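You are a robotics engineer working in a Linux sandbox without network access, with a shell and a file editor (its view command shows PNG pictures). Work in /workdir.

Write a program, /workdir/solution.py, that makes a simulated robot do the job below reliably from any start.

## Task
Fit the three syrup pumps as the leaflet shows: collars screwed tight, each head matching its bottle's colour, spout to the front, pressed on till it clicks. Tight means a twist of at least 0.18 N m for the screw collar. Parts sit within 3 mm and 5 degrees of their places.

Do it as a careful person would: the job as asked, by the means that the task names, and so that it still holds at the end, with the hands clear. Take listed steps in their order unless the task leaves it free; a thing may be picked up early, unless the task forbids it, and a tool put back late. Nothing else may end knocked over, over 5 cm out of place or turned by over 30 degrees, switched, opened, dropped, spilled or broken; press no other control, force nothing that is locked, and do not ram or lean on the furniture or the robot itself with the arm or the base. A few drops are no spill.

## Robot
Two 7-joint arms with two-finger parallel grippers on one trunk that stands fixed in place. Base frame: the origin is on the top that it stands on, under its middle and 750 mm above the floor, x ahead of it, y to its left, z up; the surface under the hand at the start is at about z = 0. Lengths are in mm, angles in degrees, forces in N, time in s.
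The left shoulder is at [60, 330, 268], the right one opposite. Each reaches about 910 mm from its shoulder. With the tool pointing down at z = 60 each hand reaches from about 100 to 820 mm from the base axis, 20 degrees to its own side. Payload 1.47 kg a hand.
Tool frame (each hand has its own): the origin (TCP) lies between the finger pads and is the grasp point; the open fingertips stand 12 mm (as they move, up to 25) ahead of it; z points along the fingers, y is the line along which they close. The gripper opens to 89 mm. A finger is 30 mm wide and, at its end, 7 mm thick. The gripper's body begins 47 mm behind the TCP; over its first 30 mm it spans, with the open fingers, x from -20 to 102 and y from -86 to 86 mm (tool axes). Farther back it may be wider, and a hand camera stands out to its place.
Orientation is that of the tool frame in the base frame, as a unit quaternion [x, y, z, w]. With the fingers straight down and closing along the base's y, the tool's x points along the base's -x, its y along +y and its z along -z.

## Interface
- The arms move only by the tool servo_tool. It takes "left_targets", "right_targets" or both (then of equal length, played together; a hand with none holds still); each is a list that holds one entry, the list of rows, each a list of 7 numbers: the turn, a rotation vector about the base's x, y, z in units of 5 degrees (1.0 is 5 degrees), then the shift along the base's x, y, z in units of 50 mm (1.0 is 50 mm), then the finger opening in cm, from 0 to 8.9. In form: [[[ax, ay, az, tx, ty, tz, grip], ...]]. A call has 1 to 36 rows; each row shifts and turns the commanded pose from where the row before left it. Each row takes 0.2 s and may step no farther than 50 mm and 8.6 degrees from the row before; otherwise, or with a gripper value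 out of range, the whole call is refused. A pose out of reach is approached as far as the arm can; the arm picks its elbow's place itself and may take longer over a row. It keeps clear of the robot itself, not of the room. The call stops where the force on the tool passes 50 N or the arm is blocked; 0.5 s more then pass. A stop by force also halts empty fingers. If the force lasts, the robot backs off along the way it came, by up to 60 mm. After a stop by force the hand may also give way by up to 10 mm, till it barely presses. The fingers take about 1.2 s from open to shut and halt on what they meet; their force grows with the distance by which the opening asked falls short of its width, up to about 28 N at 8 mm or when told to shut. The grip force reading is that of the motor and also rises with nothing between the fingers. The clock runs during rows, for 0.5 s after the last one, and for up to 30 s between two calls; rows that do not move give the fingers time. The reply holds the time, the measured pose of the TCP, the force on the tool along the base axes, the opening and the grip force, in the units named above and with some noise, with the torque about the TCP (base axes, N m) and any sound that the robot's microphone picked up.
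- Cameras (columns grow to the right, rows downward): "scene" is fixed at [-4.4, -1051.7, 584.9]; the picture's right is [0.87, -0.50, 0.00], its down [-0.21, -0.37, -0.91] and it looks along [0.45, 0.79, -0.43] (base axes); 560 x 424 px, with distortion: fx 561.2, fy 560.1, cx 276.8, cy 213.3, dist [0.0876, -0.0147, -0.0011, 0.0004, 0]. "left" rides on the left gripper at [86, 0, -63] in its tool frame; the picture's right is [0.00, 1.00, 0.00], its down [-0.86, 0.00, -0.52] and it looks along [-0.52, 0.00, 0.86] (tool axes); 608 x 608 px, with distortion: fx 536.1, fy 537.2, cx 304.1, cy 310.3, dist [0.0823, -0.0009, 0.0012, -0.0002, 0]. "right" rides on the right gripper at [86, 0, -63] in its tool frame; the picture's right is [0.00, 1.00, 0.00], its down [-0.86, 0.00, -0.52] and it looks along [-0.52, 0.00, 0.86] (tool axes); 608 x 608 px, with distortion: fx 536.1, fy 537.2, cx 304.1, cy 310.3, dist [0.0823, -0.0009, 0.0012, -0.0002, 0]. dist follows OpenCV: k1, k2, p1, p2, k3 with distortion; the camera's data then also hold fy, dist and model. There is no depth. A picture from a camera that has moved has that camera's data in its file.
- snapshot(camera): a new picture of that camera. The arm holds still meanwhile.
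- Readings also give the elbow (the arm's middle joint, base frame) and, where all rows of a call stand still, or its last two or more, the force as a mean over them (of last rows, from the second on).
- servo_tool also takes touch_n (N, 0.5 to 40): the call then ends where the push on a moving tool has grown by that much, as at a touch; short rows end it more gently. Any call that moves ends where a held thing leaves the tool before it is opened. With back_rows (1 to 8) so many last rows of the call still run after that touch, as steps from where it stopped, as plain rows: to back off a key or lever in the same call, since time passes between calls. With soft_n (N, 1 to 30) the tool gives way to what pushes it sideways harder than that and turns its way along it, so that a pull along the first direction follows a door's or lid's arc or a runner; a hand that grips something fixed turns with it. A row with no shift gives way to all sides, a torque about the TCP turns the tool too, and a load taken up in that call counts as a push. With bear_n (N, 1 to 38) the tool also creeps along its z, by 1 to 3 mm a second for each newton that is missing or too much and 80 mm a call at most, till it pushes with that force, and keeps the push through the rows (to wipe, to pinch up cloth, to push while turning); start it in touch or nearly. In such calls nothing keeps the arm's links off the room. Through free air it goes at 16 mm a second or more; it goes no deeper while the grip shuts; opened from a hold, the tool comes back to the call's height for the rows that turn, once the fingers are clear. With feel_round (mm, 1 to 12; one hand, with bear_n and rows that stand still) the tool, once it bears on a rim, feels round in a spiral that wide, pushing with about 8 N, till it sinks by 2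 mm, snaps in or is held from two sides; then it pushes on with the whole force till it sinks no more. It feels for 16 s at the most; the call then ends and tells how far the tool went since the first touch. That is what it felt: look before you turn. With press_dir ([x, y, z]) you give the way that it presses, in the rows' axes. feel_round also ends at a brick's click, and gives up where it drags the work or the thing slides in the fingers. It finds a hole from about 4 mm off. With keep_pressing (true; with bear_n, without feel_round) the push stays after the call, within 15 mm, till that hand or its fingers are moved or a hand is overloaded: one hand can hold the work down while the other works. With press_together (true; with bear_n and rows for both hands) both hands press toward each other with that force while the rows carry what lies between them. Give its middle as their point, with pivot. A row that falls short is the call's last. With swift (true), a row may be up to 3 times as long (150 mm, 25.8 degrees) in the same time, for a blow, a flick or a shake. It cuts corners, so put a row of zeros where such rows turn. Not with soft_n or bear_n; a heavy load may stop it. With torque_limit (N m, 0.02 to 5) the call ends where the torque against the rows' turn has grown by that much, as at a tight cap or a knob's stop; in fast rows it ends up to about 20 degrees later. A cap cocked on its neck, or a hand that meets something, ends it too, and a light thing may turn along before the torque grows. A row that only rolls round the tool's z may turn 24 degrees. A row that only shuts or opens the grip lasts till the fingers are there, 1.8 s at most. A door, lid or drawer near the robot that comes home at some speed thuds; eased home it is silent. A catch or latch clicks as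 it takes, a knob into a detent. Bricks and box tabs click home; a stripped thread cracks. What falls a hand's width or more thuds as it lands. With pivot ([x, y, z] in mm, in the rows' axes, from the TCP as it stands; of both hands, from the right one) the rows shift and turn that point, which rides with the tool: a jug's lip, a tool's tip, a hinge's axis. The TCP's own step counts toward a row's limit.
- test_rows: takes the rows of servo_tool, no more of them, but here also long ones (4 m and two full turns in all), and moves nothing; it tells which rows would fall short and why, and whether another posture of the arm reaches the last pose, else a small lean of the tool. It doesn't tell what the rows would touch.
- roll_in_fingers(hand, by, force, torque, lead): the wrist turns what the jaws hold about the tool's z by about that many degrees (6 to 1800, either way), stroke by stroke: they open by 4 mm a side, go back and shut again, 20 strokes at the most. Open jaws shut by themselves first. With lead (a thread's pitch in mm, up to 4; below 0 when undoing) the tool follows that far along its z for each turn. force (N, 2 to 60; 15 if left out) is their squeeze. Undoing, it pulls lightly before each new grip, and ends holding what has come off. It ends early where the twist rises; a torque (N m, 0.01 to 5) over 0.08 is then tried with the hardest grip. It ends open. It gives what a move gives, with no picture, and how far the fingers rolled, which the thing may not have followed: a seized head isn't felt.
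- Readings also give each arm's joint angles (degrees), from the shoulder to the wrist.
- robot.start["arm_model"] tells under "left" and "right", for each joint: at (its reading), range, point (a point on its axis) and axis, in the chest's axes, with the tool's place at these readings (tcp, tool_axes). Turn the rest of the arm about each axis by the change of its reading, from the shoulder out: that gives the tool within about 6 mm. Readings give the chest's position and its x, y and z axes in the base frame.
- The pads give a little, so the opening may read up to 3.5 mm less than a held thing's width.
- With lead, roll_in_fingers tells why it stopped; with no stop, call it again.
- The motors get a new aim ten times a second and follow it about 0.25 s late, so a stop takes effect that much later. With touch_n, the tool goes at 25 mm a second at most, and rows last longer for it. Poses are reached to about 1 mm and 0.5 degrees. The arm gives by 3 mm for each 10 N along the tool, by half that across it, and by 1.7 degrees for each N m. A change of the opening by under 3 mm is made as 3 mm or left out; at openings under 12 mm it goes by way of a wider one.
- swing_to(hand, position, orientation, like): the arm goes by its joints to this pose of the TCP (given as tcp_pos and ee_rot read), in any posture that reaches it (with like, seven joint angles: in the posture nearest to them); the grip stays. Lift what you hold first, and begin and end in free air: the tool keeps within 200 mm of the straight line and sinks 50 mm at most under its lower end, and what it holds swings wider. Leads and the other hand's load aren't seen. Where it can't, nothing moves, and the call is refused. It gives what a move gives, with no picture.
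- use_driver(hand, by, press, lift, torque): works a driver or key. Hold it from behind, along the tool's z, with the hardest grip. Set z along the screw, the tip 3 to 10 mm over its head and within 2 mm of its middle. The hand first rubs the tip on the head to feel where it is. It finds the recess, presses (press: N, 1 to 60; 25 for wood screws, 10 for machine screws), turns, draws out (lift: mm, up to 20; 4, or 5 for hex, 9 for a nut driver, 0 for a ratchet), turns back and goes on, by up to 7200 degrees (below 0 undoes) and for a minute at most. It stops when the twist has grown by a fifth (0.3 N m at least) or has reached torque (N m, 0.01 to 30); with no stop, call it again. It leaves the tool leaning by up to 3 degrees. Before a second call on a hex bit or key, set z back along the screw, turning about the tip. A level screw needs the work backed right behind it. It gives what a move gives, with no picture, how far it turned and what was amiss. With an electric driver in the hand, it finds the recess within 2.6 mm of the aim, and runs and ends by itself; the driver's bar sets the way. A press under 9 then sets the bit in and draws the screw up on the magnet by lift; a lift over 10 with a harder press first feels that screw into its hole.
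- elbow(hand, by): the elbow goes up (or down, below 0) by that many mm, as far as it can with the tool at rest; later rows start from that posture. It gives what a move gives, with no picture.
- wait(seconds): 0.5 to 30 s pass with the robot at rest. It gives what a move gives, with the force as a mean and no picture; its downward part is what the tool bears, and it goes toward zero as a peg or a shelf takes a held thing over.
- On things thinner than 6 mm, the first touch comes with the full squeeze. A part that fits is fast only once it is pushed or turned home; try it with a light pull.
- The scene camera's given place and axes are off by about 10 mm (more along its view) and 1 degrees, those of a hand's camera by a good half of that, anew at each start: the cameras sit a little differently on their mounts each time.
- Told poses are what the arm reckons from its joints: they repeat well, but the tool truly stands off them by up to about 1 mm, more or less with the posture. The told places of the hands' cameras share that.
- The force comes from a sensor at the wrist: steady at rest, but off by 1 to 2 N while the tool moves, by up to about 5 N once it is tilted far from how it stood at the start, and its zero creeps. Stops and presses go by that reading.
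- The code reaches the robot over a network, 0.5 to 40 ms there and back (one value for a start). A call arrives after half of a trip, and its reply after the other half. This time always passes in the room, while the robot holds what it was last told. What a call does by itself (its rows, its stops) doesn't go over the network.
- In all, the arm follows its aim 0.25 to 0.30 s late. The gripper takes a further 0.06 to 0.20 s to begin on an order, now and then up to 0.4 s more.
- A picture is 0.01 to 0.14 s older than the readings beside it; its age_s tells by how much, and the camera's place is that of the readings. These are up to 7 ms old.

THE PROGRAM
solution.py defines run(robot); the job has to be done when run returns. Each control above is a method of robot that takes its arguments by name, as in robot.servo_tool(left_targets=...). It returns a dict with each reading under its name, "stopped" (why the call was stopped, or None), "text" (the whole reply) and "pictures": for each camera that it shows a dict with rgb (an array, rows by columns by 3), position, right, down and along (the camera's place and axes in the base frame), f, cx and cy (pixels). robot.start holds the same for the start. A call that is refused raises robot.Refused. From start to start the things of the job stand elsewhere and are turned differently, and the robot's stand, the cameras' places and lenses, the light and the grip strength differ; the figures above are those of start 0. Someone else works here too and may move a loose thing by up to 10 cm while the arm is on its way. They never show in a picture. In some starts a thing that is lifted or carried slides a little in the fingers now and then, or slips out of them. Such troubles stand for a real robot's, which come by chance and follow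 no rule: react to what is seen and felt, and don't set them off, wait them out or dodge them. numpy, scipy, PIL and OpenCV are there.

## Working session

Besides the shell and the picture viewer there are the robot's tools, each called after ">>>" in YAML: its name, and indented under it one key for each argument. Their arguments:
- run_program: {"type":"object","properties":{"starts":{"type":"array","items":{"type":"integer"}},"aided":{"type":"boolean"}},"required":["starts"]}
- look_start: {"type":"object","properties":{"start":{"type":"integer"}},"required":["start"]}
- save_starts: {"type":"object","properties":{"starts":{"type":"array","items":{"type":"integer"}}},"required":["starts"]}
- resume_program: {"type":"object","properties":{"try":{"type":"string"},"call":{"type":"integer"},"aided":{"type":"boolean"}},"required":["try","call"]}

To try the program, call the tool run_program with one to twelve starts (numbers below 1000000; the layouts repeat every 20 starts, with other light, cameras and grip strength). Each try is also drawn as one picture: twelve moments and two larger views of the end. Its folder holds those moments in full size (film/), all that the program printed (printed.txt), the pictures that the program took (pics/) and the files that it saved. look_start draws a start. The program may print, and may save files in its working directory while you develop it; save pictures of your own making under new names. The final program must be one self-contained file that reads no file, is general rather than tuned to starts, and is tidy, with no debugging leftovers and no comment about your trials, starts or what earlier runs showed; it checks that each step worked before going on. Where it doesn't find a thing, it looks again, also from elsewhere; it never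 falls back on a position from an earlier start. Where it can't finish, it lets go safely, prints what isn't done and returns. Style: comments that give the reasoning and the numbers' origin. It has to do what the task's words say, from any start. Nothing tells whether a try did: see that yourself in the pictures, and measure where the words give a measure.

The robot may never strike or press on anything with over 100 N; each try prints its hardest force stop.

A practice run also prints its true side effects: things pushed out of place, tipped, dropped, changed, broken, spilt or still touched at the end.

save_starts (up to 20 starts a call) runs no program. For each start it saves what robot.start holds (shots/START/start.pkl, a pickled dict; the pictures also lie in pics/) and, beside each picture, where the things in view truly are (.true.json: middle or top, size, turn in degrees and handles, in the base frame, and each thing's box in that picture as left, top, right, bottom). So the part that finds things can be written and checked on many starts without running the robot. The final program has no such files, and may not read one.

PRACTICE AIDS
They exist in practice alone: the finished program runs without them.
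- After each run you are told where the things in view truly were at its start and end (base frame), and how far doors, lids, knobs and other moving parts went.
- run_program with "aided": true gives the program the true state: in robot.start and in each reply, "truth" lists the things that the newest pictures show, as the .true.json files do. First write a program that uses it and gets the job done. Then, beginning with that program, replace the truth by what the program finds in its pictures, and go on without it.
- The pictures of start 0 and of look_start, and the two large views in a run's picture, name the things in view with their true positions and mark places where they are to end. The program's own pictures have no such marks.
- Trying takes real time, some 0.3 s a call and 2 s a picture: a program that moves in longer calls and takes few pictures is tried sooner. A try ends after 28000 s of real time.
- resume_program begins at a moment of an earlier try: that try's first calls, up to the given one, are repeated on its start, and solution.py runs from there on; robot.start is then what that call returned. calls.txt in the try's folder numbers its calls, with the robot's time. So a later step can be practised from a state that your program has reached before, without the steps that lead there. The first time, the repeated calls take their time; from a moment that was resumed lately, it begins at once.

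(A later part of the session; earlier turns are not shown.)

```bash
cd /workdir/dev; cat src/e_*.py
```

```text
# ---------------------------------------------------------------- the station

@dataclass(eq=False)
class Kind:
    """A kind of part. Heights are in its own frame, unless said otherwise."""
    name: str
    whole: list         # its shape
    waiting: list       # what it is spotted by where it waits
    fitted: list        # what shows of it on a bottle
    ring: tuple         # the height and the radii of the circles on it that show from above
    waits: float        # its origin's height in the base frame, on the board or in the holder
    home: np.ndarray    # its pose when fitted, from the neck's rim
    perch: float        # how far over home it rests till it is fastened
    grips: tuple        # where it can be gripped, the best first: the height of the pads, and the width
    rests: tuple        # which way is up, for each way in which it can lie on a flat top

    def surface(self):
        return np.vstack([body.surface() for body in self.whole])

    @property
    def size(self):
        return np.ptp(self.surface, axis=0).max()

    def can_be_held(self, hold, width):
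        """Whether, at this pose in the tool's frame, it lies well on the pads (30 mm wide), with nothing
        else of it in the way of the open fingers or the palm."""
        x, y, z = carry(hold, self.surface).T
        beside, ahead = abs(y) - width / 2, z - fingertip(width)
        in_the_way = (abs(x) < 16.5) & (ahead < 1.5) & (1 < beside) & (beside < PLAY / 2 + 17) | (z < -38)
        return not in_the_way.any() and np.sum((abs(x) < 13) & (ahead < -4) & (abs(beside) < 0.3)) >= 6

    def resting(self, upward):
        """Its pose when it lies that way up at the origin, with its top, if that points aside, along x."""
        T = spin(180) @ pose(turn=(0, -np.degrees(np.arccos(unit(upward)[2])), 0)) @ spin(-bearing(upward))
        return up(-carry(T, self.surface)[:, 2].min()) @ T


PUMP = Kind('pump', PUMP_TOP + PUMP_BODY + DIP_TUBE, PUMP_TOP + PUMP_BODY, PUMP_TOP, (2.5, (15,)),
            130, up(0), 0, ((11, 16), (34, 10), (-14, 22.8)), ((1, 0, 0.09),))
COLLAR = Kind('collar', COLLAR_BODY, COLLAR_BODY, COLLAR_BODY, (0, (8.55, 19)),
              28, up(7), 7.5, ((-10, 39),), ((0, 0, 1), (1, 0, 0), (0, 0, -1)))
HEAD = Kind('head', HEAD_BODY + SPOUT + SPOUT_TIP, HEAD_BODY, HEAD_BODY + SPOUT, (0, (13.5,)),
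            34, up(56) @ spin(-90), 6, ((-10, 28), (-24, 22)),
            ((0, 0, 1), (-0.2, 1, 0.18), (-0.2, -1, 0.18), (0, 0, -1)))
KINDS = (PUMP, COLLAR, HEAD)

# Seen from the front, the leaflet shows red, yellow and green from left to right. The rack's x runs
# that way, so its front is -y; its origin is the middle neck's rim.
COLOURS = ('red', 'yellow', 'green')
HUES = np.array([352, 44, 140])
PITCH = 95
BOARD = 8               # its thickness
RIM_HEIGHT = 142        # 143 on the board, a little less where the rack overhangs it
WORK_AREA = ((60, 700), (-680, 460))
SEEN = 0.55             # the least support that counts as a sighting


@dataclass(eq=False)
class Thing:
    """A part, or a bottle (kind None). Each sighting is a view and the pixel of the thing's origin in it."""
    kind: Kind
    colour: int
    pose: np.ndarray
    support: float = 0
    sightings: tuple = ()

    @property
    def middle(self):
        return carry(self.pose, self.kind.surface.mean(0))


def colour_of(rgb):
    """The index of this colour in COLOURS, or None for a dull or another one."""
    hue, saturation, _ = cv2.cvtColor(np.float32(rgb).reshape(1, 1, 3), cv2.COLOR_RGB2HSV)[0, 0]
    off = abs(wrap(hue - HUES))
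    return int(off.argmin()) if saturation > 0.2 and off.min() < 40 else None


def colour_in(views, T):
    """The colour that most views show for a head at T."""
    core = carry(T, 9 * circle(16) - (0, 0, 5))
    colours = [colour_of(view.colour(core)) for view in views if view.shows(core).mean() > 0.7]
    return max(colours, key=colours.count, default=None)


def stack(count):
    """The shape of a neck with its first `count` parts on, from its rim."""
    return NECK + [body for kind in KINDS[:count] for body in placed(kind.fitted, kind.home)]


def leeway_of(kind, T, level, height, tilt, turn):
    """The leeway for a part at T, in its own frame, from that along and about the base's axes."""
    shifts, turns = (norm(T[:3, :3].T * base, axis=1) for base in ((level, level, height), (tilt, tilt, turn)))
    return (*shifts, *turns[:2], turns[2] * (kind is HEAD))


def turned_to_spout(T, views):
    """The head's pose T, turned about its axis to where the views show a spout's edges."""
    return max((T @ spin(angle) for angle in range(0, 360, 3)),
               key=lambda T: sum(view.match(SPOUT, T, HEAD_BODY) for view in views))


def gather(things):
    """Merge the sightings of each thing; the best attested come first."""
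    merged = []
    for thing in sorted(things, key=lambda t: -t.support):
        for other in merged:
            if thing.colour == other.colour and norm(thing.pose[:2, 3] - other.pose[:2, 3]) < 28:
                if all(thing.sightings[0][0] is not view for view, _ in other.sightings):
                    other.support += thing.support
                    other.sightings += thing.sightings
                break
        else:
            merged.append(thing)
    return sorted(merged, key=lambda t: -t.support)


def columns(shape, T):
    """Upright columns that cover a shape, as rows of x, y, top and radius."""
    rows = []
    for body in placed(shape, T):
        radii, heights = body.outline.T
        for height in np.linspace(heights[0], heights[-1], int(np.ptp(heights) / 10) + 2):
            radius = np.interp(height + np.arange(-5, 6), heights, radii).max()
            x, y, z = carry(body.frame, (0, 0, height))
            rows.append((x, y, z + radius * norm(body.frame[:2, 2]), radius))
    return rows


def room(points, obstacles):
    """How far the nearest of these columns is from any of the points."""
    points, obstacles = np.float32(points), np.float32(obstacles)
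    x, y, z = np.moveaxis(points[:, None] - obstacles[:, :3], -1, 0)
    return np.maximum(np.hypot(x, y) - obstacles[:, 3], z).min()


class Station:
    """What is known of the rack and the parts."""

    def __init__(self):
        self.rack = None
        self.fitted = [0, 0, 0]     # how many parts are home on each bottle
        self.touched = False        # whether anything may have been put on a bottle yet
        self.loose = []
        self.held = None            # the part in the fingers; its pose is where it was taken from
        self.places = {kind: [] for kind in KINDS}      # where parts were seen waiting

    def rim(self, bottle):
        return self.rack @ pose(((bottle - 1) * PITCH, 0, 0))

    def offset(self, thing, bottle):
        """The part's pose from where it belongs on this bottle."""
        return inv(self.rim(bottle) @ thing.kind.home) @ thing.pose

    def bottle_under(self, thing):
        """The bottle that this part is on top of, or None."""
        return next((i for i in range(3) if norm(self.offset(thing, i)[:3, 3] * (1, 1, 0.4)) < 12), None)

    def sits_on(self, thing, bottle):
        """Whether the part sits squarely on this bottle, ready to be fastened."""
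        off = self.offset(thing, bottle)
        return (thing.colour in (None, bottle) and self.fitted[bottle] == KINDS.index(thing.kind)
                and norm(off[:2, 3]) < 4 and tilt_of(off) < 7 and -3 < off[2, 3] < thing.kind.perch + 3.5)

    def missing(self, kind):
        """The colours (None but for heads) of the parts of this kind whose whereabouts are unknown."""
        colours = [i if kind is HEAD else None for i in range(3) if self.fitted[i] <= KINDS.index(kind)]
        for thing in [*self.loose, self.held]:
            if thing and thing.kind is kind and thing.colour in colours:
                colours.remove(thing.colour)
        return colours

    def rack_shape(self):
        return [body for i in range(3) for body in placed(stack(self.fitted[i]), pose(((i - 1) * PITCH, 0, 0)))]

    def obstacles(self, *without):
        """Columns that cover everything known, but for these loose parts and these bottles' tops."""
        rows = [(60, side * 330, 420, 70) for side in (-1, 1)]              # the arms' bases
        rows += [(x, y, 72, 45) for x, y in self.places[PUMP]]             # the pumps' holder
        if self.places[PUMP]:       # the leaflet leans back at 60 degrees beyond the board's other end
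            span = np.arange(max(y for _, y in self.places[PUMP]) - 350, -720, -45)
            rows += [(520 + 30 * i, y, 53 * (i + 1), 40) for i in range(5) for y in span]
        for thing in self.loose:
            rows += columns(thing.kind.whole, thing.pose) if thing not in without else []
        if self.rack is not None:
            for length, width, top in ((142, 47, -104), (134, 39, -22)):    # the tray and the bottles
                corners = itertools.product(np.linspace(16 - length, length - 16, 15), (16 - width, 0, width - 16))
                rows += [(*carry(self.rack, (x, y, top)), 17) for x, y in corners]
            for bottle in {0, 1, 2} - set(without):
                rows += columns(stack(self.fitted[bottle]), self.rim(bottle))
        return rows

    def showing(self, views, T):
        """The views that have a free line of sight to just over T."""
        at, obstacles = T[:3, 3] + (0, 0, 5), self.obstacles()
        return [view for view in views
                if view.shows(at[None]).all() and room(np.linspace(at, view.camera[:3, 3], 80)[:60], obstacles) > 0]

    # ------------------------------------------------------------ the rack

    def spot_bottles(self, view):
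        perched = [count + 1 for count in self.fitted if count < 3 and self.touched]
        for count in {*self.fitted, *perched}:
            last = KINDS[count - 1]
            height, radii = (last.home[2, 3] + last.ring[0], last.ring[1]) if count else (0, (12.2, 15.2))
            shape = [body for body in stack(count) if body.rims]
            for centre in view.rings(RIM_HEIGHT + height, radii):
                T = pose(centre) @ up(-height)
                colour = colour_of(view.colour(carry(T @ up(-24), 28 * circle(24))))
                if colour is not None and count - self.fitted[colour] in (0, 1):
                    T, support = refine(shape, T, [view], (3, 3, 8, 0, 0, 0))
                    if support > SEEN:
                        yield Thing(None, colour, T, support, ((view, view.project(T[:3, 3])),))

    def find_rack(self, views):
        """Any two bottles at the right distance tell the rack's pose. Returns its bottles."""
        bottles = gather([bottle for view in views for bottle in self.spot_bottles(view)])
        pairs = [(a, b) for a, b in itertools.permutations(bottles, 2) if a.colour < b.colour
                 and abs(norm(b.pose[:2, 3] - a.pose[:2, 3]) / (b.colour - a.colour) - PITCH) < 10]
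        if not pairs:
            return []
        a, b = max(pairs, key=lambda pair: pair[0].support * pair[1].support)
        T = a.pose @ spin(bearing(b.pose[:3, 3] - a.pose[:3, 3])) @ pose(((1 - a.colour) * PITCH, 0, 0))
        self.rack = refine(self.rack_shape(), T, views, (4, 4, 5, 0.5, 2, 2))[0]
        return [t for t in bottles if norm(self.rim(t.colour)[:2, 3] - t.pose[:2, 3]) < 25]

    def track_rack(self, views):
        """Follow small moves of the rack, which may also rock where it overhangs the board."""
        cover = [body for thing in self.loose if self.bottle_under(thing) is not None
                 for body in placed(thing.kind.fitted, inv(self.rack) @ thing.pose)]
        # A leaning hand's camera may show too little of the rack: a neck has some 150 edge points.
        if sum(len(view.edges(self.rack_shape(), self.rack, cover)[0]) for view in views) > 100:
            self.rack, support = locate(self.rack_shape(), self.rack, views, (3, 3, 0.7, 0.3, 0.7, 1), cover)
            if support < 0.35:
                self.rack = None
                raise Trouble('the rack is not where it was')

    # ------------------------------------------------------------ the parts

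    def spot_parts(self, view, kind):
        """Parts that stand upright on the board or in the holder."""
        for centre in view.rings(kind.waits + kind.ring[0], kind.ring[1]):
            colour = colour_of(view.colour(carry(pose(centre), (8 if kind is HEAD else 12) * circle(16))))
            # What seems to lie behind something known is that thing itself, taken at a wrong height.
            if (colour is None) != (kind is HEAD) and self.showing([view], pose(centre)):
                T, support = refine(kind.waiting, pose(centre) @ up(-kind.ring[0]), [view], (3, 3, 8, 0, 0, 0))
                if support > SEEN:
                    yield Thing(kind, colour, T, support, ((view, view.project(T[:3, 3])),))

    def spot_on(self, bottle, kind, views):
        """The part of this kind on top of this bottle, or None. It is noted among the loose parts."""
        self.loose = [thing for thing in self.loose if self.bottle_under(thing) != bottle]
        rim = self.rim(bottle)
        T, support = None, 0
        # Second guess: it is caught on the pump's flange or stem, off centre and askew.
        for height, leeway in ((kind.perch / 2, (1.5, 1.5, 4, 1.5, 1.5, 0)), (13, (2, 2, 3, 5, 5, 0))):
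            if support < 0.65:
                start = rim @ kind.home @ up(height)
                below = placed(stack(KINDS.index(kind)), inv(start) @ rim)
                T, support = max((T, support), locate(kind.fitted[:1], start, views, leeway, below), key=lambda fit: fit[1])
        colour = colour_in(views, T) if kind is HEAD else None
        if support < SEEN or colour not in self.missing(kind):
            return None
        if kind is HEAD:
            T = refine(kind.fitted, turned_to_spout(T, views), views, (0.3, 0.3, 0.5, 0.5, 0.5, 4))[0]
        self.loose.append(Thing(kind, colour, T, support))
        return self.loose[-1]

    def confirm(self, thing, views, leeway):
        """Fit a part to all views that should show it; a chance likeness holds in only one of them."""
        views = self.showing(views, thing.pose)
        if views and thing.colour in self.missing(thing.kind):
            shape = thing.kind.waiting
            if thing.kind is HEAD:
                shape, thing.pose = HEAD.whole, turned_to_spout(locate(shape, thing.pose, views, leeway)[0], views)
            thing.pose, thing.support = locate(shape, thing.pose, views, leeway)
            return thing.support > SEEN

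    def find_parts(self, views, close_views):
        """Forget where the loose parts were, and find them on the bottles or where they wait."""
        self.loose = []
        for bottle, count in enumerate(self.fitted):
            if count < 3 and self.touched:
                self.spot_on(bottle, KINDS[count], close_views)
        self.track_rack(close_views)
        for kind in KINDS:
            for thing in gather([part for view in views for part in self.spot_parts(view, kind)]):
                if self.confirm(thing, views, (2, 2, 4, 0, 0, 3)):
                    self.loose.append(thing)
                    self.places[kind].append(thing.pose[:2, 3])

    def find_fallen(self, views):
        """Find missing parts that lie anyhow on the board or the table. All else is blotted out of the views."""
        for view, (x, y, top, radius) in itertools.product(views, self.obstacles()):
            view.blot_out([Lathe([(radius - 3, 20), (radius - 3, np.clip(top, 21, 250))])], pose((x, y, 0)))
        relief = Relief(views)
        for kind in filter(self.missing, KINDS):
            guesses, things = [], []
            for upward, floor, half in itertools.product(kind.rests, (0, BOARD), (0, 180)):
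                turns = np.arange(half, half + 180, 400 / kind.size)        # steps that move its ends by 3.5 mm
                guesses += relief.seek(kind.whole, up(floor) @ kind.resting(upward), turns)
            for _, T in sorted(guesses, key=lambda guess: -guess[0]):
                shown = [view for view in views if view.shows(carry(T, kind.surface[::20])).mean() > 0.6][:5]
                colour = colour_in(shown, T) if kind is HEAD else None
                if shown and colour in self.missing(kind) and len(things) < 20:
                    things.append(Thing(kind, colour, *locate(kind.whole, T, shown, leeway_of(kind, T, 2, 2, 5, 4))))
            for thing in sorted(things, key=lambda t: -t.support):
                apart = all(norm(thing.middle - other.middle) > 20 for other in self.loose)
                if thing.support > SEEN and thing.colour in self.missing(kind) and apart:
                    self.loose.append(thing)

    def calibrate(self, hand, views):
        """Find the camera's mount that brings all sightings of each bottle and part to one point.
        Returns the typical misfit, in half pixels."""
        marks = self.find_rack(views)
        for kind in KINDS:
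            marks += gather([part for view in views for part in self.spot_parts(view, kind)])[:3]
        marks = [t for t in marks if len(t.sightings) > 1]
        start = np.concatenate([np.zeros(6)] + [t.pose[:3, 3] for t in marks])
        heights = np.array([t.kind.waits if t.kind else RIM_HEIGHT for t in marks])
        doubt = np.array([1 if t.kind else 5 for t in marks])

        def misfit(x):
            hand.mount = hand.told_mount @ pose(x[:3], x[3:6])
            places = x[6:].reshape(-1, 3)
            pixels = [view.project(at) - seen for at, t in zip(places, marks) for view, seen in t.sightings]
            return np.concatenate([np.ravel(pixels) / 0.5, (places[:, 2] - heights) / doubt, x[:3] / 15, x[3:6]])

        if len(marks) < 4:
            return np.inf
        return np.median(abs(misfit(least_squares(misfit, start, loss='soft_l1').x)))
```

```bash
cd /workdir/dev; cat src/f_*.py
```

```text
# ---------------------------------------------------------------- the job

SPOTS = ((320, -340), (320, -120), (320, 100), (480, -80))      # these views cover the board
MORE_SPOTS = ((200, -500), (430, -440), (210, -120), (220, 120), (460, 180), (500, -240))
LEANS = [0] + [side * lean for lean in (12, 24, *range(40, 150, 10)) for side in (1, -1)]
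BACK = 65       # how far the hand stands back from a part before and after a grip
TIGHT = 0.33    # N m
ATTEMPTS = 8


class Job:
    def __init__(self, robot):
        self.hand, self.idle = Hand(robot, 'right'), Hand(robot, 'left')
        self.station = Station()
        self.hold = None        # the held part's pose in the tool's frame
        self.width = 0          # and its width between the pads
        self.tried = []         # the tool poses that were planned for the part now due

    # ------------------------------------------------------------ getting about

    def lifted(self, T, hanging=0):
        """The pose T raised to where the hand passes over the leaflet (265 high), and what hangs
        that far from it over the bottles' tops (200)."""
        return up(max(0, 268 - carry(T, hand_points(89))[:, 2].min(), 204 + hanging - T[2, 3])) @ T

    def hanging(self, kind, hold):
        return norm(carry(hold, kind.surface), axis=1).max()

    def aloft(self, T):
        held = self.station.held
        return self.lifted(T, self.hanging(held.kind, self.hold) if held else 0)

    def rise(self):
        T = self.aloft(self.hand.aim)
        if T[2, 3] > self.hand.aim[2, 3] + 2:
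            self.hand.go(T)

    def travel(self, T):
        self.rise()
        self.hand.swing(self.aloft(T))
        if self.hand.aim[2, 3] > T[2, 3] + 1:
            self.hand.go(T, careful=True)

    def upright(self, bottle, height, side=150):
        """The tool along the bottle's axis, this high over its rim. `side` is the camera's bearing round
        the tool, from the way out from the shoulder."""
        rim = self.station.rim(bottle)
        yaw = bearing(rim[:3, 3] - self.hand.shoulder) + side + 180 - bearing(rim[:3, 0])
        return rim @ up(height) @ downward(yaw)

    # ------------------------------------------------------------ planning

    def workable(self, options, kind, *without):
        """Of (cost, tool pose, part's pose, width) options, yield the tool poses and widths that have
        room and are in reach, the best first."""
        obstacles, ranked = self.station.obstacles(*without), []
        for cost, T, part, width in options:
            points = hand_points(width + PLAY)
            gap = min(room(carry(end, points), obstacles) for end in (T, T @ up(-BACK)))
            tries = sum(norm(T[:3, 3] - other[:3, 3]) < 15 and norm(turn_of(inv(T) @ other)) < 25 for other in self.tried)
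            if gap > 3 and tries < 2:
                # Only what is known is an obstacle, so camera and wrist had better be on the robot's side.
                cost += max(0, 20 - gap) + 10 * tries + 1.5 * T[0, 0] - 5 * T[0, 2]
                ranked.append((cost, T, inv(T) @ part, width))
        for _, T, hold, width in sorted(ranked, key=lambda option: option[0]):
            back = T @ up(-BACK)
            if all(self.hand.joints_for(*way) is not None
                   for way in ((self.lifted(T, self.hanging(kind, hold)), T), (self.lifted(back), back, T))):
                yield T, width

    def over_floor(self, T, width, kind, part):
        """Whether the hand stays over what the part stands on: the board, or the table beside it."""
        floor = BOARD if carry(part, kind.surface)[:, 2].min() > BOARD / 2 else 0
        return carry(T, hand_points(width))[:, 2].min() > floor + 1.5

    def grips(self, thing):
        """The pads close level on the part's sides. Leaning the hand from the part's axis gains reach
        close to the arm's base, room beside the rack, and a hold on a part that has fallen over.
        Such a part can also be taken by its ends, to get it out of a tight place."""
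        kind, options = thing.kind, []
        upward = bearing(thing.pose[2]) if 10 < tilt_of(thing.pose) < 170 else 0
        yaws, length = upward + np.arange(0, 360, 20), np.ptp(kind.surface[:, 2])
        # A spout that points at the camera (yaw 180) hides the stem from it.
        ways = [(0.3 * abs(lean) + 5 * rank + 4 * (kind is HEAD and yaw == 180), downward(yaw, lean), *grip)
                for (rank, grip), yaw, lean in itertools.product(enumerate(kind.grips), yaws, LEANS)]
        ways += [(50, spin(yaw + 10) @ pose(turn=(roll, 0, 0)), -length / 2, length)
                 for yaw in yaws for roll in (90, -90) if kind is not PUMP]
        for cost, turn, height, width in ways:
            if abs((thing.pose @ turn)[2, 1]) > 0.25 or (thing.pose @ turn)[2, 2] > -0.45:
                continue
            # The pads may shift along the axis, and the fingertips reach this deep past it.
            for shift, depth in itertools.product((0, -3, 3, -6, 6, -8), (6, 3, 0)):
                T = thing.pose @ up(height + shift) @ turn @ up(depth - fingertip(width))
                if kind.can_be_held(inv(T) @ thing.pose, width) and self.over_floor(T, width, kind, thing.pose):
                    options.append((cost + 0.2 * abs(shift) - 0.5 * depth, T, thing.pose, width))
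                    break
        return self.workable(options, kind, thing)

    def placings(self, kind, hold, width, bottle):
        """The tool poses that bring a part, held so, home on the bottle. A head that can't be put on
        with its spout to the front is turned afterwards."""
        home, options = self.station.rim(bottle) @ kind.home, []
        for yaw in range(-180, 180, 15):
            T = home @ spin(yaw) @ inv(hold)
            if T[2, 2] < 0.2 and abs(T[2, 1]) < 0.3:
                options.append(((kind is HEAD and yaw != 0) * (30 + abs(yaw) / 5), T, home @ spin(yaw), width))
        return self.workable(options, kind, bottle)

    def plans(self, thing, bottle):
        """The grips on a part with which it can go straight onto the bottle."""
        for T, width in self.grips(thing):
            if next(self.placings(thing.kind, inv(T) @ thing.pose, width, bottle), None):
                yield T, width

    def better_place(self, thing, hold, width, bottle):
        """A pose in which a part, held so, can be set down, upright or on its side, where some part waited
        before, and from which it can then go straight onto the bottle; or None."""
        kind, options, obstacles = thing.kind, [], self.station.obstacles(thing)
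        places = {tuple(10 * np.round(place / 10)) for place in self.station.places[COLLAR] + self.station.places[HEAD]}
        for place, yaw, lean in itertools.product(places, range(0, 360, 40), range(-60, 61, 6)):
            part = pose(turn=turn_of(downward(yaw, lean) @ hold))
            part[:3, 3] = *place, BOARD - carry(part, kind.surface)[:, 2].min()
            T, tilt = part @ inv(hold), tilt_of(part)
            # A head that lay any higher would stand on its spout and tumble.
            if (tilt < 4 and kind is not PUMP or 75 < tilt < 102 and part[2, 3] < BOARD + 24):
                space = room(carry(part, kind.surface[::20]), obstacles)
                if space > 30 and self.over_floor(T, width, kind, part):
                    options.append((0.3 * min(tilt, 10 + abs(tilt - 85)) - 0.2 * min(space, 100), T, part, width))
        for T, _ in itertools.islice(self.workable(options, kind, thing), 0, 24, 3):
            if next(self.plans(Thing(kind, thing.colour, T @ hold), bottle), None):
                return T @ hold
        return None

    # ------------------------------------------------------------ looking

    def look(self, T):
        self.travel(T)
        view = self.hand.snapshot()
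        if self.station.held:
            view.blot_out(self.station.held.kind.whole, view.tool @ self.hold)
        return view

    def look_down(self, spot):
        """A picture of this spot from nearly straight above, as a list that is empty if it is out of reach."""
        turn = downward(bearing(spot - self.hand.shoulder[:2]) + 180, -20) @ pose(turn=turn_of(self.hand.mount))
        for distance in (470, 400):
            T = pose((*spot, 0)) @ turn @ up(-distance) @ inv(self.hand.mount)
            if self.hand.joints_for(self.aloft(T)) is not None:
                return [self.look(self.aloft(T))]
        return []

    def look_round(self, bottle, sides):
        return [self.look(self.aloft(self.upright(bottle, 140, side))) for side in sides]

    def survey(self):
        """Find the rack and all loose parts anew, looking from more places while anything is missing."""
        station, hand, more = self.station, self.hand, list(MORE_SPOTS)
        if not station.held:
            hand.set_grip(89)
        views = [view for spot in SPOTS for view in self.look_down(spot)]
        while not station.find_rack(views):
            if not more:
                raise Trouble('the rack is nowhere to be seen')
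            views += self.look_down(more.pop())
        # Turning the tool on the spot shows exactly where its axis runs in the camera's picture.
        close_views = self.look_round(1, (-120, 0, 120))
        views += close_views
        if not hand.calibrated:
            station.calibrate(hand, views)
            if station.calibrate(hand, views) > 1.5:
                hand.mount = hand.told_mount
                raise Trouble('the pictures do not agree on where things are')
            hand.calibrated = True
            station.find_rack(views)
        station.find_parts(views, close_views)
        if any(map(station.missing, KINDS)) and not station.held:
            views += [view for spot in more for view in self.look_down(spot)]
            station.find_parts(views, close_views)
            if any(map(station.missing, KINDS)):
                station.find_fallen(views)

    def examine(self, kind, bottle):
        """Look at the part on a bottle from two sides."""
        views = self.look_round(bottle, (-120, 120))
        thing = self.station.spot_on(bottle, kind, views)
        self.station.track_rack(views)
        if not (thing and self.station.sits_on(thing, bottle)):
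            raise Trouble(f'the {kind.name} does not sit on its bottle')
        return thing

    def check_hold(self):
        """See how the part lies in the fingers now; it may have slid or pivoted between the pads.
        Returns the view, for whatever else it shows."""
        kind, view = self.station.held.kind, self.hand.snapshot()
        square = spin(bearing(inv(self.hold)[:3, 1]) - 90)      # turns the part's y to the closing line
        for scale in (1, 3):
            T, support = locate(placed(kind.whole, inv(square)), view.tool @ self.hold @ square, [view],
                                (2 * scale, 0.7, 3 * scale, 0.4, 3 * scale, 3 * scale * (kind is HEAD)))
            if support > SEEN:
                break
        if support < 0.45 or abs(self.hand.opening - self.width) > 4:
            raise Trouble(f'the {kind.name} is not as it was in the fingers')
        self.hold = inv(view.tool) @ T @ inv(square)
        view.blot_out(kind.whole, view.tool @ self.hold)
        return view

    # ------------------------------------------------------------ handling

    def take(self, thing, T, width):
        """Close the fingers on a part, with the tool at about T. Returns the force reading before that."""
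        hand, kind, grip = self.hand, thing.kind, inv(thing.pose) @ T
        self.tried.append(T)
        self.rise()
        hand.set_grip(width + PLAY)
        self.travel(T @ up(-BACK))
        views, slack = [], 1 if tilt_of(thing.pose) < 5 else 3
        for _ in range(2):      # from a little way off, and again with the fingers round it
            views.append(hand.snapshot())
            shape = kind.waiting if kind is PUMP else kind.whole
            thing.pose = locate(shape, thing.pose, views, leeway_of(kind, thing.pose, 3, 0.7 * slack, slack, 4))[0]
            # The newest picture has to bear this out by itself: the part may just have been moved.
            if refine(shape, thing.pose, views[-1:], (0.3,) * 6)[1] < 0.5:
                raise Trouble(f'the {kind.name} is not where it was')
            hand.go(thing.pose @ grip, careful=True)
        zero = hand.force
        hand.set_grip(0)
        self.width, self.hold = width, inv(hand.tool) @ thing.pose
        if abs(hand.opening - width) > 3:
            self.release()
            raise Trouble(f'the fingers did not close on the {kind.name}')
        return zero

    def pick(self, thing, T, width):
        self.take(thing, T, width)
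        self.station.touched = True
        try:
            self.hand.go(up(60) @ self.hand.aim, careful=True)
        except Trouble:
            self.release()
            raise
        self.station.loose.remove(thing)
        self.station.held = thing
        self.check_hold()

    def release(self):
        self.hand.set_grip(self.width + PLAY)
        self.station.held = None
        self.hand.go(self.hand.tool @ up(-BACK), careful=True)

    def set_down(self, part):
        """Put the held part down at this pose."""
        self.travel(up(5) @ part @ inv(self.hold))
        self.hand.move(up(-15) @ self.hand.aim, touch_n=3)
        self.release()

    def relax(self, zero):
        """Take the load off the tool, so that nothing springs when the fingers open."""
        for _ in range(8):
            load = self.hand.force - zero
            if norm(load * (1, 1, 0.5)) < 1.2:
                break
            self.hand.move(pose(load * (0.11, 0.11, 0.3)) @ self.hand.aim, rest=3)

    def press(self, axis, zero, force):
        """Push along -axis in short steps till a click or this force. The arm gives about 1 mm for
        every 2 to 3 N, and bends sideways too, so each step also yields to the side load."""
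        hand = self.hand
        for _ in range(25):
            load = hand.force - zero
            along = load @ axis
            step = 0.13 * (load - along * axis) - min(2, (force + 1 - along) / 3) * axis
            if 'snap' in hand.heard or along > force or hand.move(pose(step) @ hand.aim, rest=3):
                break

    def line_up(self, bottle):
        """Bring the held part to just over the bottle. Returns the pose that it is to go down to."""
        hand, station, kind = self.hand, self.station, self.station.held.kind
        T, _ = next(self.placings(kind, self.hold, self.width, bottle), (None, None))
        if T is None:
            self.set_down(station.held.pose)
            raise Trouble(f'the {kind.name} cannot be brought to its bottle in this grip')
        self.tried.append(T)
        seat = inv(station.rim(bottle)) @ T @ self.hold
        top = 0 if kind is PUMP else PUMP.surface[:, 2].max()
        meets = top - kind.surface[:, 2].min() - kind.home[2, 3]        # the first possible contact, over home
        self.travel(station.rim(bottle) @ seat @ up(meets + 60) @ inv(self.hold))
        for gap in (32, 4):     # the part hides what lies less than about 30 mm under it
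            view = self.check_hold()
            station.track_rack([view])
            rim = refine(stack(station.fitted[bottle]), station.rim(bottle), [view], (1, 1, 0.4, 0.3, 0.3, 0))[0]
            T = rim @ seat @ up(meets + gap) @ inv(self.hold)
            hand.go(T, careful=True)
        hand.settle(T)
        return rim @ seat

    def put_on(self, bottle):
        """Lower the held part onto the bottle till it bears, and let go."""
        hand, kind = self.hand, self.station.held.kind
        home = self.line_up(bottle)
        axis, zero = home[:3, 2], hand.force

        def height():
            return (inv(home) @ hand.tool @ self.hold)[2, 3]

        hand.heard = ''
        hand.move(pose(-axis * (height() + 2)) @ hand.aim, touch_n=4)
        # A pump's cone finds its own way. A collar or a head has only 1 mm of play, and catches on the
        # pump's flange or stem 12 to 15 mm over home; it is then tried round about that spot.
        caught, over = 30 if kind is PUMP else 11.2, pose(2.5 * axis) @ hand.aim
        for nudge in [*1.3 * circle(6), *2.6 * circle(9)]:
            if caught < height() < 20:
                hand.move(pose(2.5 * axis) @ hand.aim)
                hand.move(pose(nudge) @ over, rest=1)
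                hand.move(pose(-axis * (height() + 2)) @ hand.aim, touch_n=4)
        if height() > caught:
            raise Trouble(f'the {kind.name} met something on its way down')
        if kind is HEAD:        # far enough onto the stem to stay there
            self.press(axis, zero, 15)
        self.relax(zero)
        self.release()

    # ------------------------------------------------------------ the leaflet's steps

    def seat_pump(self, bottle):
        """A pump only has to rest on the neck."""
        self.examine(PUMP, bottle)

    def reach_collar(self, collar, bottle):
        hand, (height, self.width) = self.hand, COLLAR.grips[0]
        height += COLLAR.home[2, 3] + self.station.offset(collar, bottle)[2, 3] - 6 + fingertip(self.width)
        hand.set_grip(self.width + PLAY)
        self.travel(self.upright(bottle, height))
        hand.settle(self.upright(bottle, height))

    def twist_tight(self):
        """Turn the collar on till the twist is nearly twice the 0.18 N m asked for, which takes some
        12 degrees. Pressing down with about 10 N meanwhile keeps the rack from turning along."""
        hand, twist = self.hand, 0
        hand.move(hand.aim, rest=3)
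        zero, unloaded = hand.force, hand.read('moment')
        hand.set_grip(0)
        hand.move(hand.aim @ up(5))
        for _ in range(25):
            if twist > TIGHT or hand.move(hand.aim @ spin(1.5), rest=3):
                break
            twist = (unloaded - hand.read('moment')) @ hand.tool[:3, 2]
        hand.move(hand.aim @ up(-5), rest=1)
        return twist > TIGHT

    def tighten_collar(self, bottle):
        self.reach_collar(self.examine(COLLAR, bottle), bottle)
        try:        # the thread has three turns, and up to one more passes before it catches
            tight = any(self.hand.roll(720) for _ in range(3)) and self.twist_tight()
        finally:
            self.release()
        collar = self.examine(COLLAR, bottle)
        if tight and self.station.offset(collar, bottle)[2, 3] > 2.5:
            self.reach_collar(collar, bottle)
            self.hand.roll(-1260)
            self.release()
            raise Trouble('the collar jammed before it was down')
        if not tight:
            raise Trouble('the collar did not come tight')

    def turn_head(self, head, bottle, angle):
        hand = self.hand
        turns = [head.pose @ spin(share * angle) @ inv(head.pose) for share in (0, 0.5, 1)]
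        for T, width in self.grips(head):
            if hand.joints_for(self.lifted(T), *(turn @ T for turn in turns)) is not None:
                zero = self.take(head, T, width)
                try:
                    self.relax(zero)
                    hand.go(head.pose @ spin(angle) @ inv(head.pose) @ hand.aim)
                    self.relax(zero)
                finally:
                    self.release()
                return
        raise Trouble('the head cannot be gripped to turn it')

    def click_head(self, head, bottle):
        """The pads slip at 29 N and a head may need up to 45, so the shut fingertips press on its top."""
        hand, axis = self.hand, self.station.rim(bottle)[:3, 2]
        hand.set_grip(0)
        over = self.upright(bottle, HEAD.home[2, 3] + self.station.offset(head, bottle)[2, 3] + fingertip(0) + 5)
        self.travel(over)
        zero, hand.heard = hand.force, ''
        hand.move(over @ up(10), touch_n=3)
        self.press(axis, zero, 46)
        hand.move(over, rest=1)
        self.rise()
        hand.set_grip(60)

    def fasten_head(self, bottle):
        pressed = 'snap' in self.hand.heard
        for _ in range(7):
            head = self.examine(HEAD, bottle)
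            off = self.station.offset(head, bottle)
            if abs(bearing(off[:3, 0])) > 2.5:
                self.turn_head(head, bottle, np.clip(-bearing(off[:3, 0]), -70, 70))
            elif off[2, 3] > 2 or not pressed:
                self.click_head(head, bottle)
                pressed = True
            else:
                return
        raise Trouble('the head does not go home')

    def shift(self, thing, bottle):
        """Move a part that is upside down or hemmed in, so that no grip takes it to its bottle."""
        for T, width in itertools.islice(self.grips(thing), 40):
            part = self.better_place(thing, inv(T) @ thing.pose, width, bottle)
            if part is not None:
                tool = part @ inv(thing.pose) @ T
                self.pick(thing, T, width)
                self.set_down(tool @ self.hold)
                raise Trouble(f'the {thing.kind.name} had to be laid down elsewhere first')

    def deliver(self, kind, bottle):
        station = self.station
        things = [t for t in station.loose if t.kind is kind and t.colour in (None, bottle)]
        if any(station.sits_on(thing, bottle) for thing in things):
            return
        if not station.held:
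            things = [thing for thing in things if not any(station.sits_on(thing, other) for other in range(3))]
            plan = next(((thing, *grip) for thing in things for grip in self.plans(thing, bottle)), None)
            if not plan:
                for thing in things:
                    self.shift(thing, bottle)
                raise Trouble(f'no {kind.name} is seen where the hand can take it')
            self.pick(*plan)
        self.put_on(bottle)

    def recover(self):
        """After any trouble, look at everything again, unless a part is still held and the rack known."""
        station = self.station
        if station.held and self.hand.opening < self.width - 4:
            station.held = None
        if not station.held or station.rack is None:
            self.survey()

    def fit(self, kind, bottle):
        station, self.tried, self.hand.heard = self.station, [], ''
        fasten = {PUMP: self.seat_pump, COLLAR: self.tighten_collar, HEAD: self.fasten_head}[kind]
        for attempt in range(ATTEMPTS):
            try:
                if attempt or station.rack is None:
                    self.recover()
                self.deliver(kind, bottle)
                fasten(bottle)
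                station.loose = [thing for thing in station.loose if not station.sits_on(thing, bottle)]
                station.fitted[bottle] += 1
                return
            except Trouble as trouble:
                print(f'{COLOURS[bottle].capitalize()} bottle: {trouble}.')
        if station.held:
            self.set_down(station.held.pose)

    def work(self):
        self.idle.swing(pose((250, 545, 400)) @ downward(180))      # out of the working arm's way
        for number, kind in enumerate(KINDS):
            for bottle in range(3):
                if self.station.fitted[bottle] == number:
                    self.fit(kind, bottle)
        self.rise()


def run(robot):
    job = Job(robot)
    try:
        job.work()
    except Trouble as trouble:
        print(f'Stopped: {trouble}.')
    for colour, count in zip(COLOURS, job.station.fitted):
        if count < 3:
            print(f'Not done on the {colour} bottle: {", ".join(kind.name for kind in KINDS[count:])}.')
```

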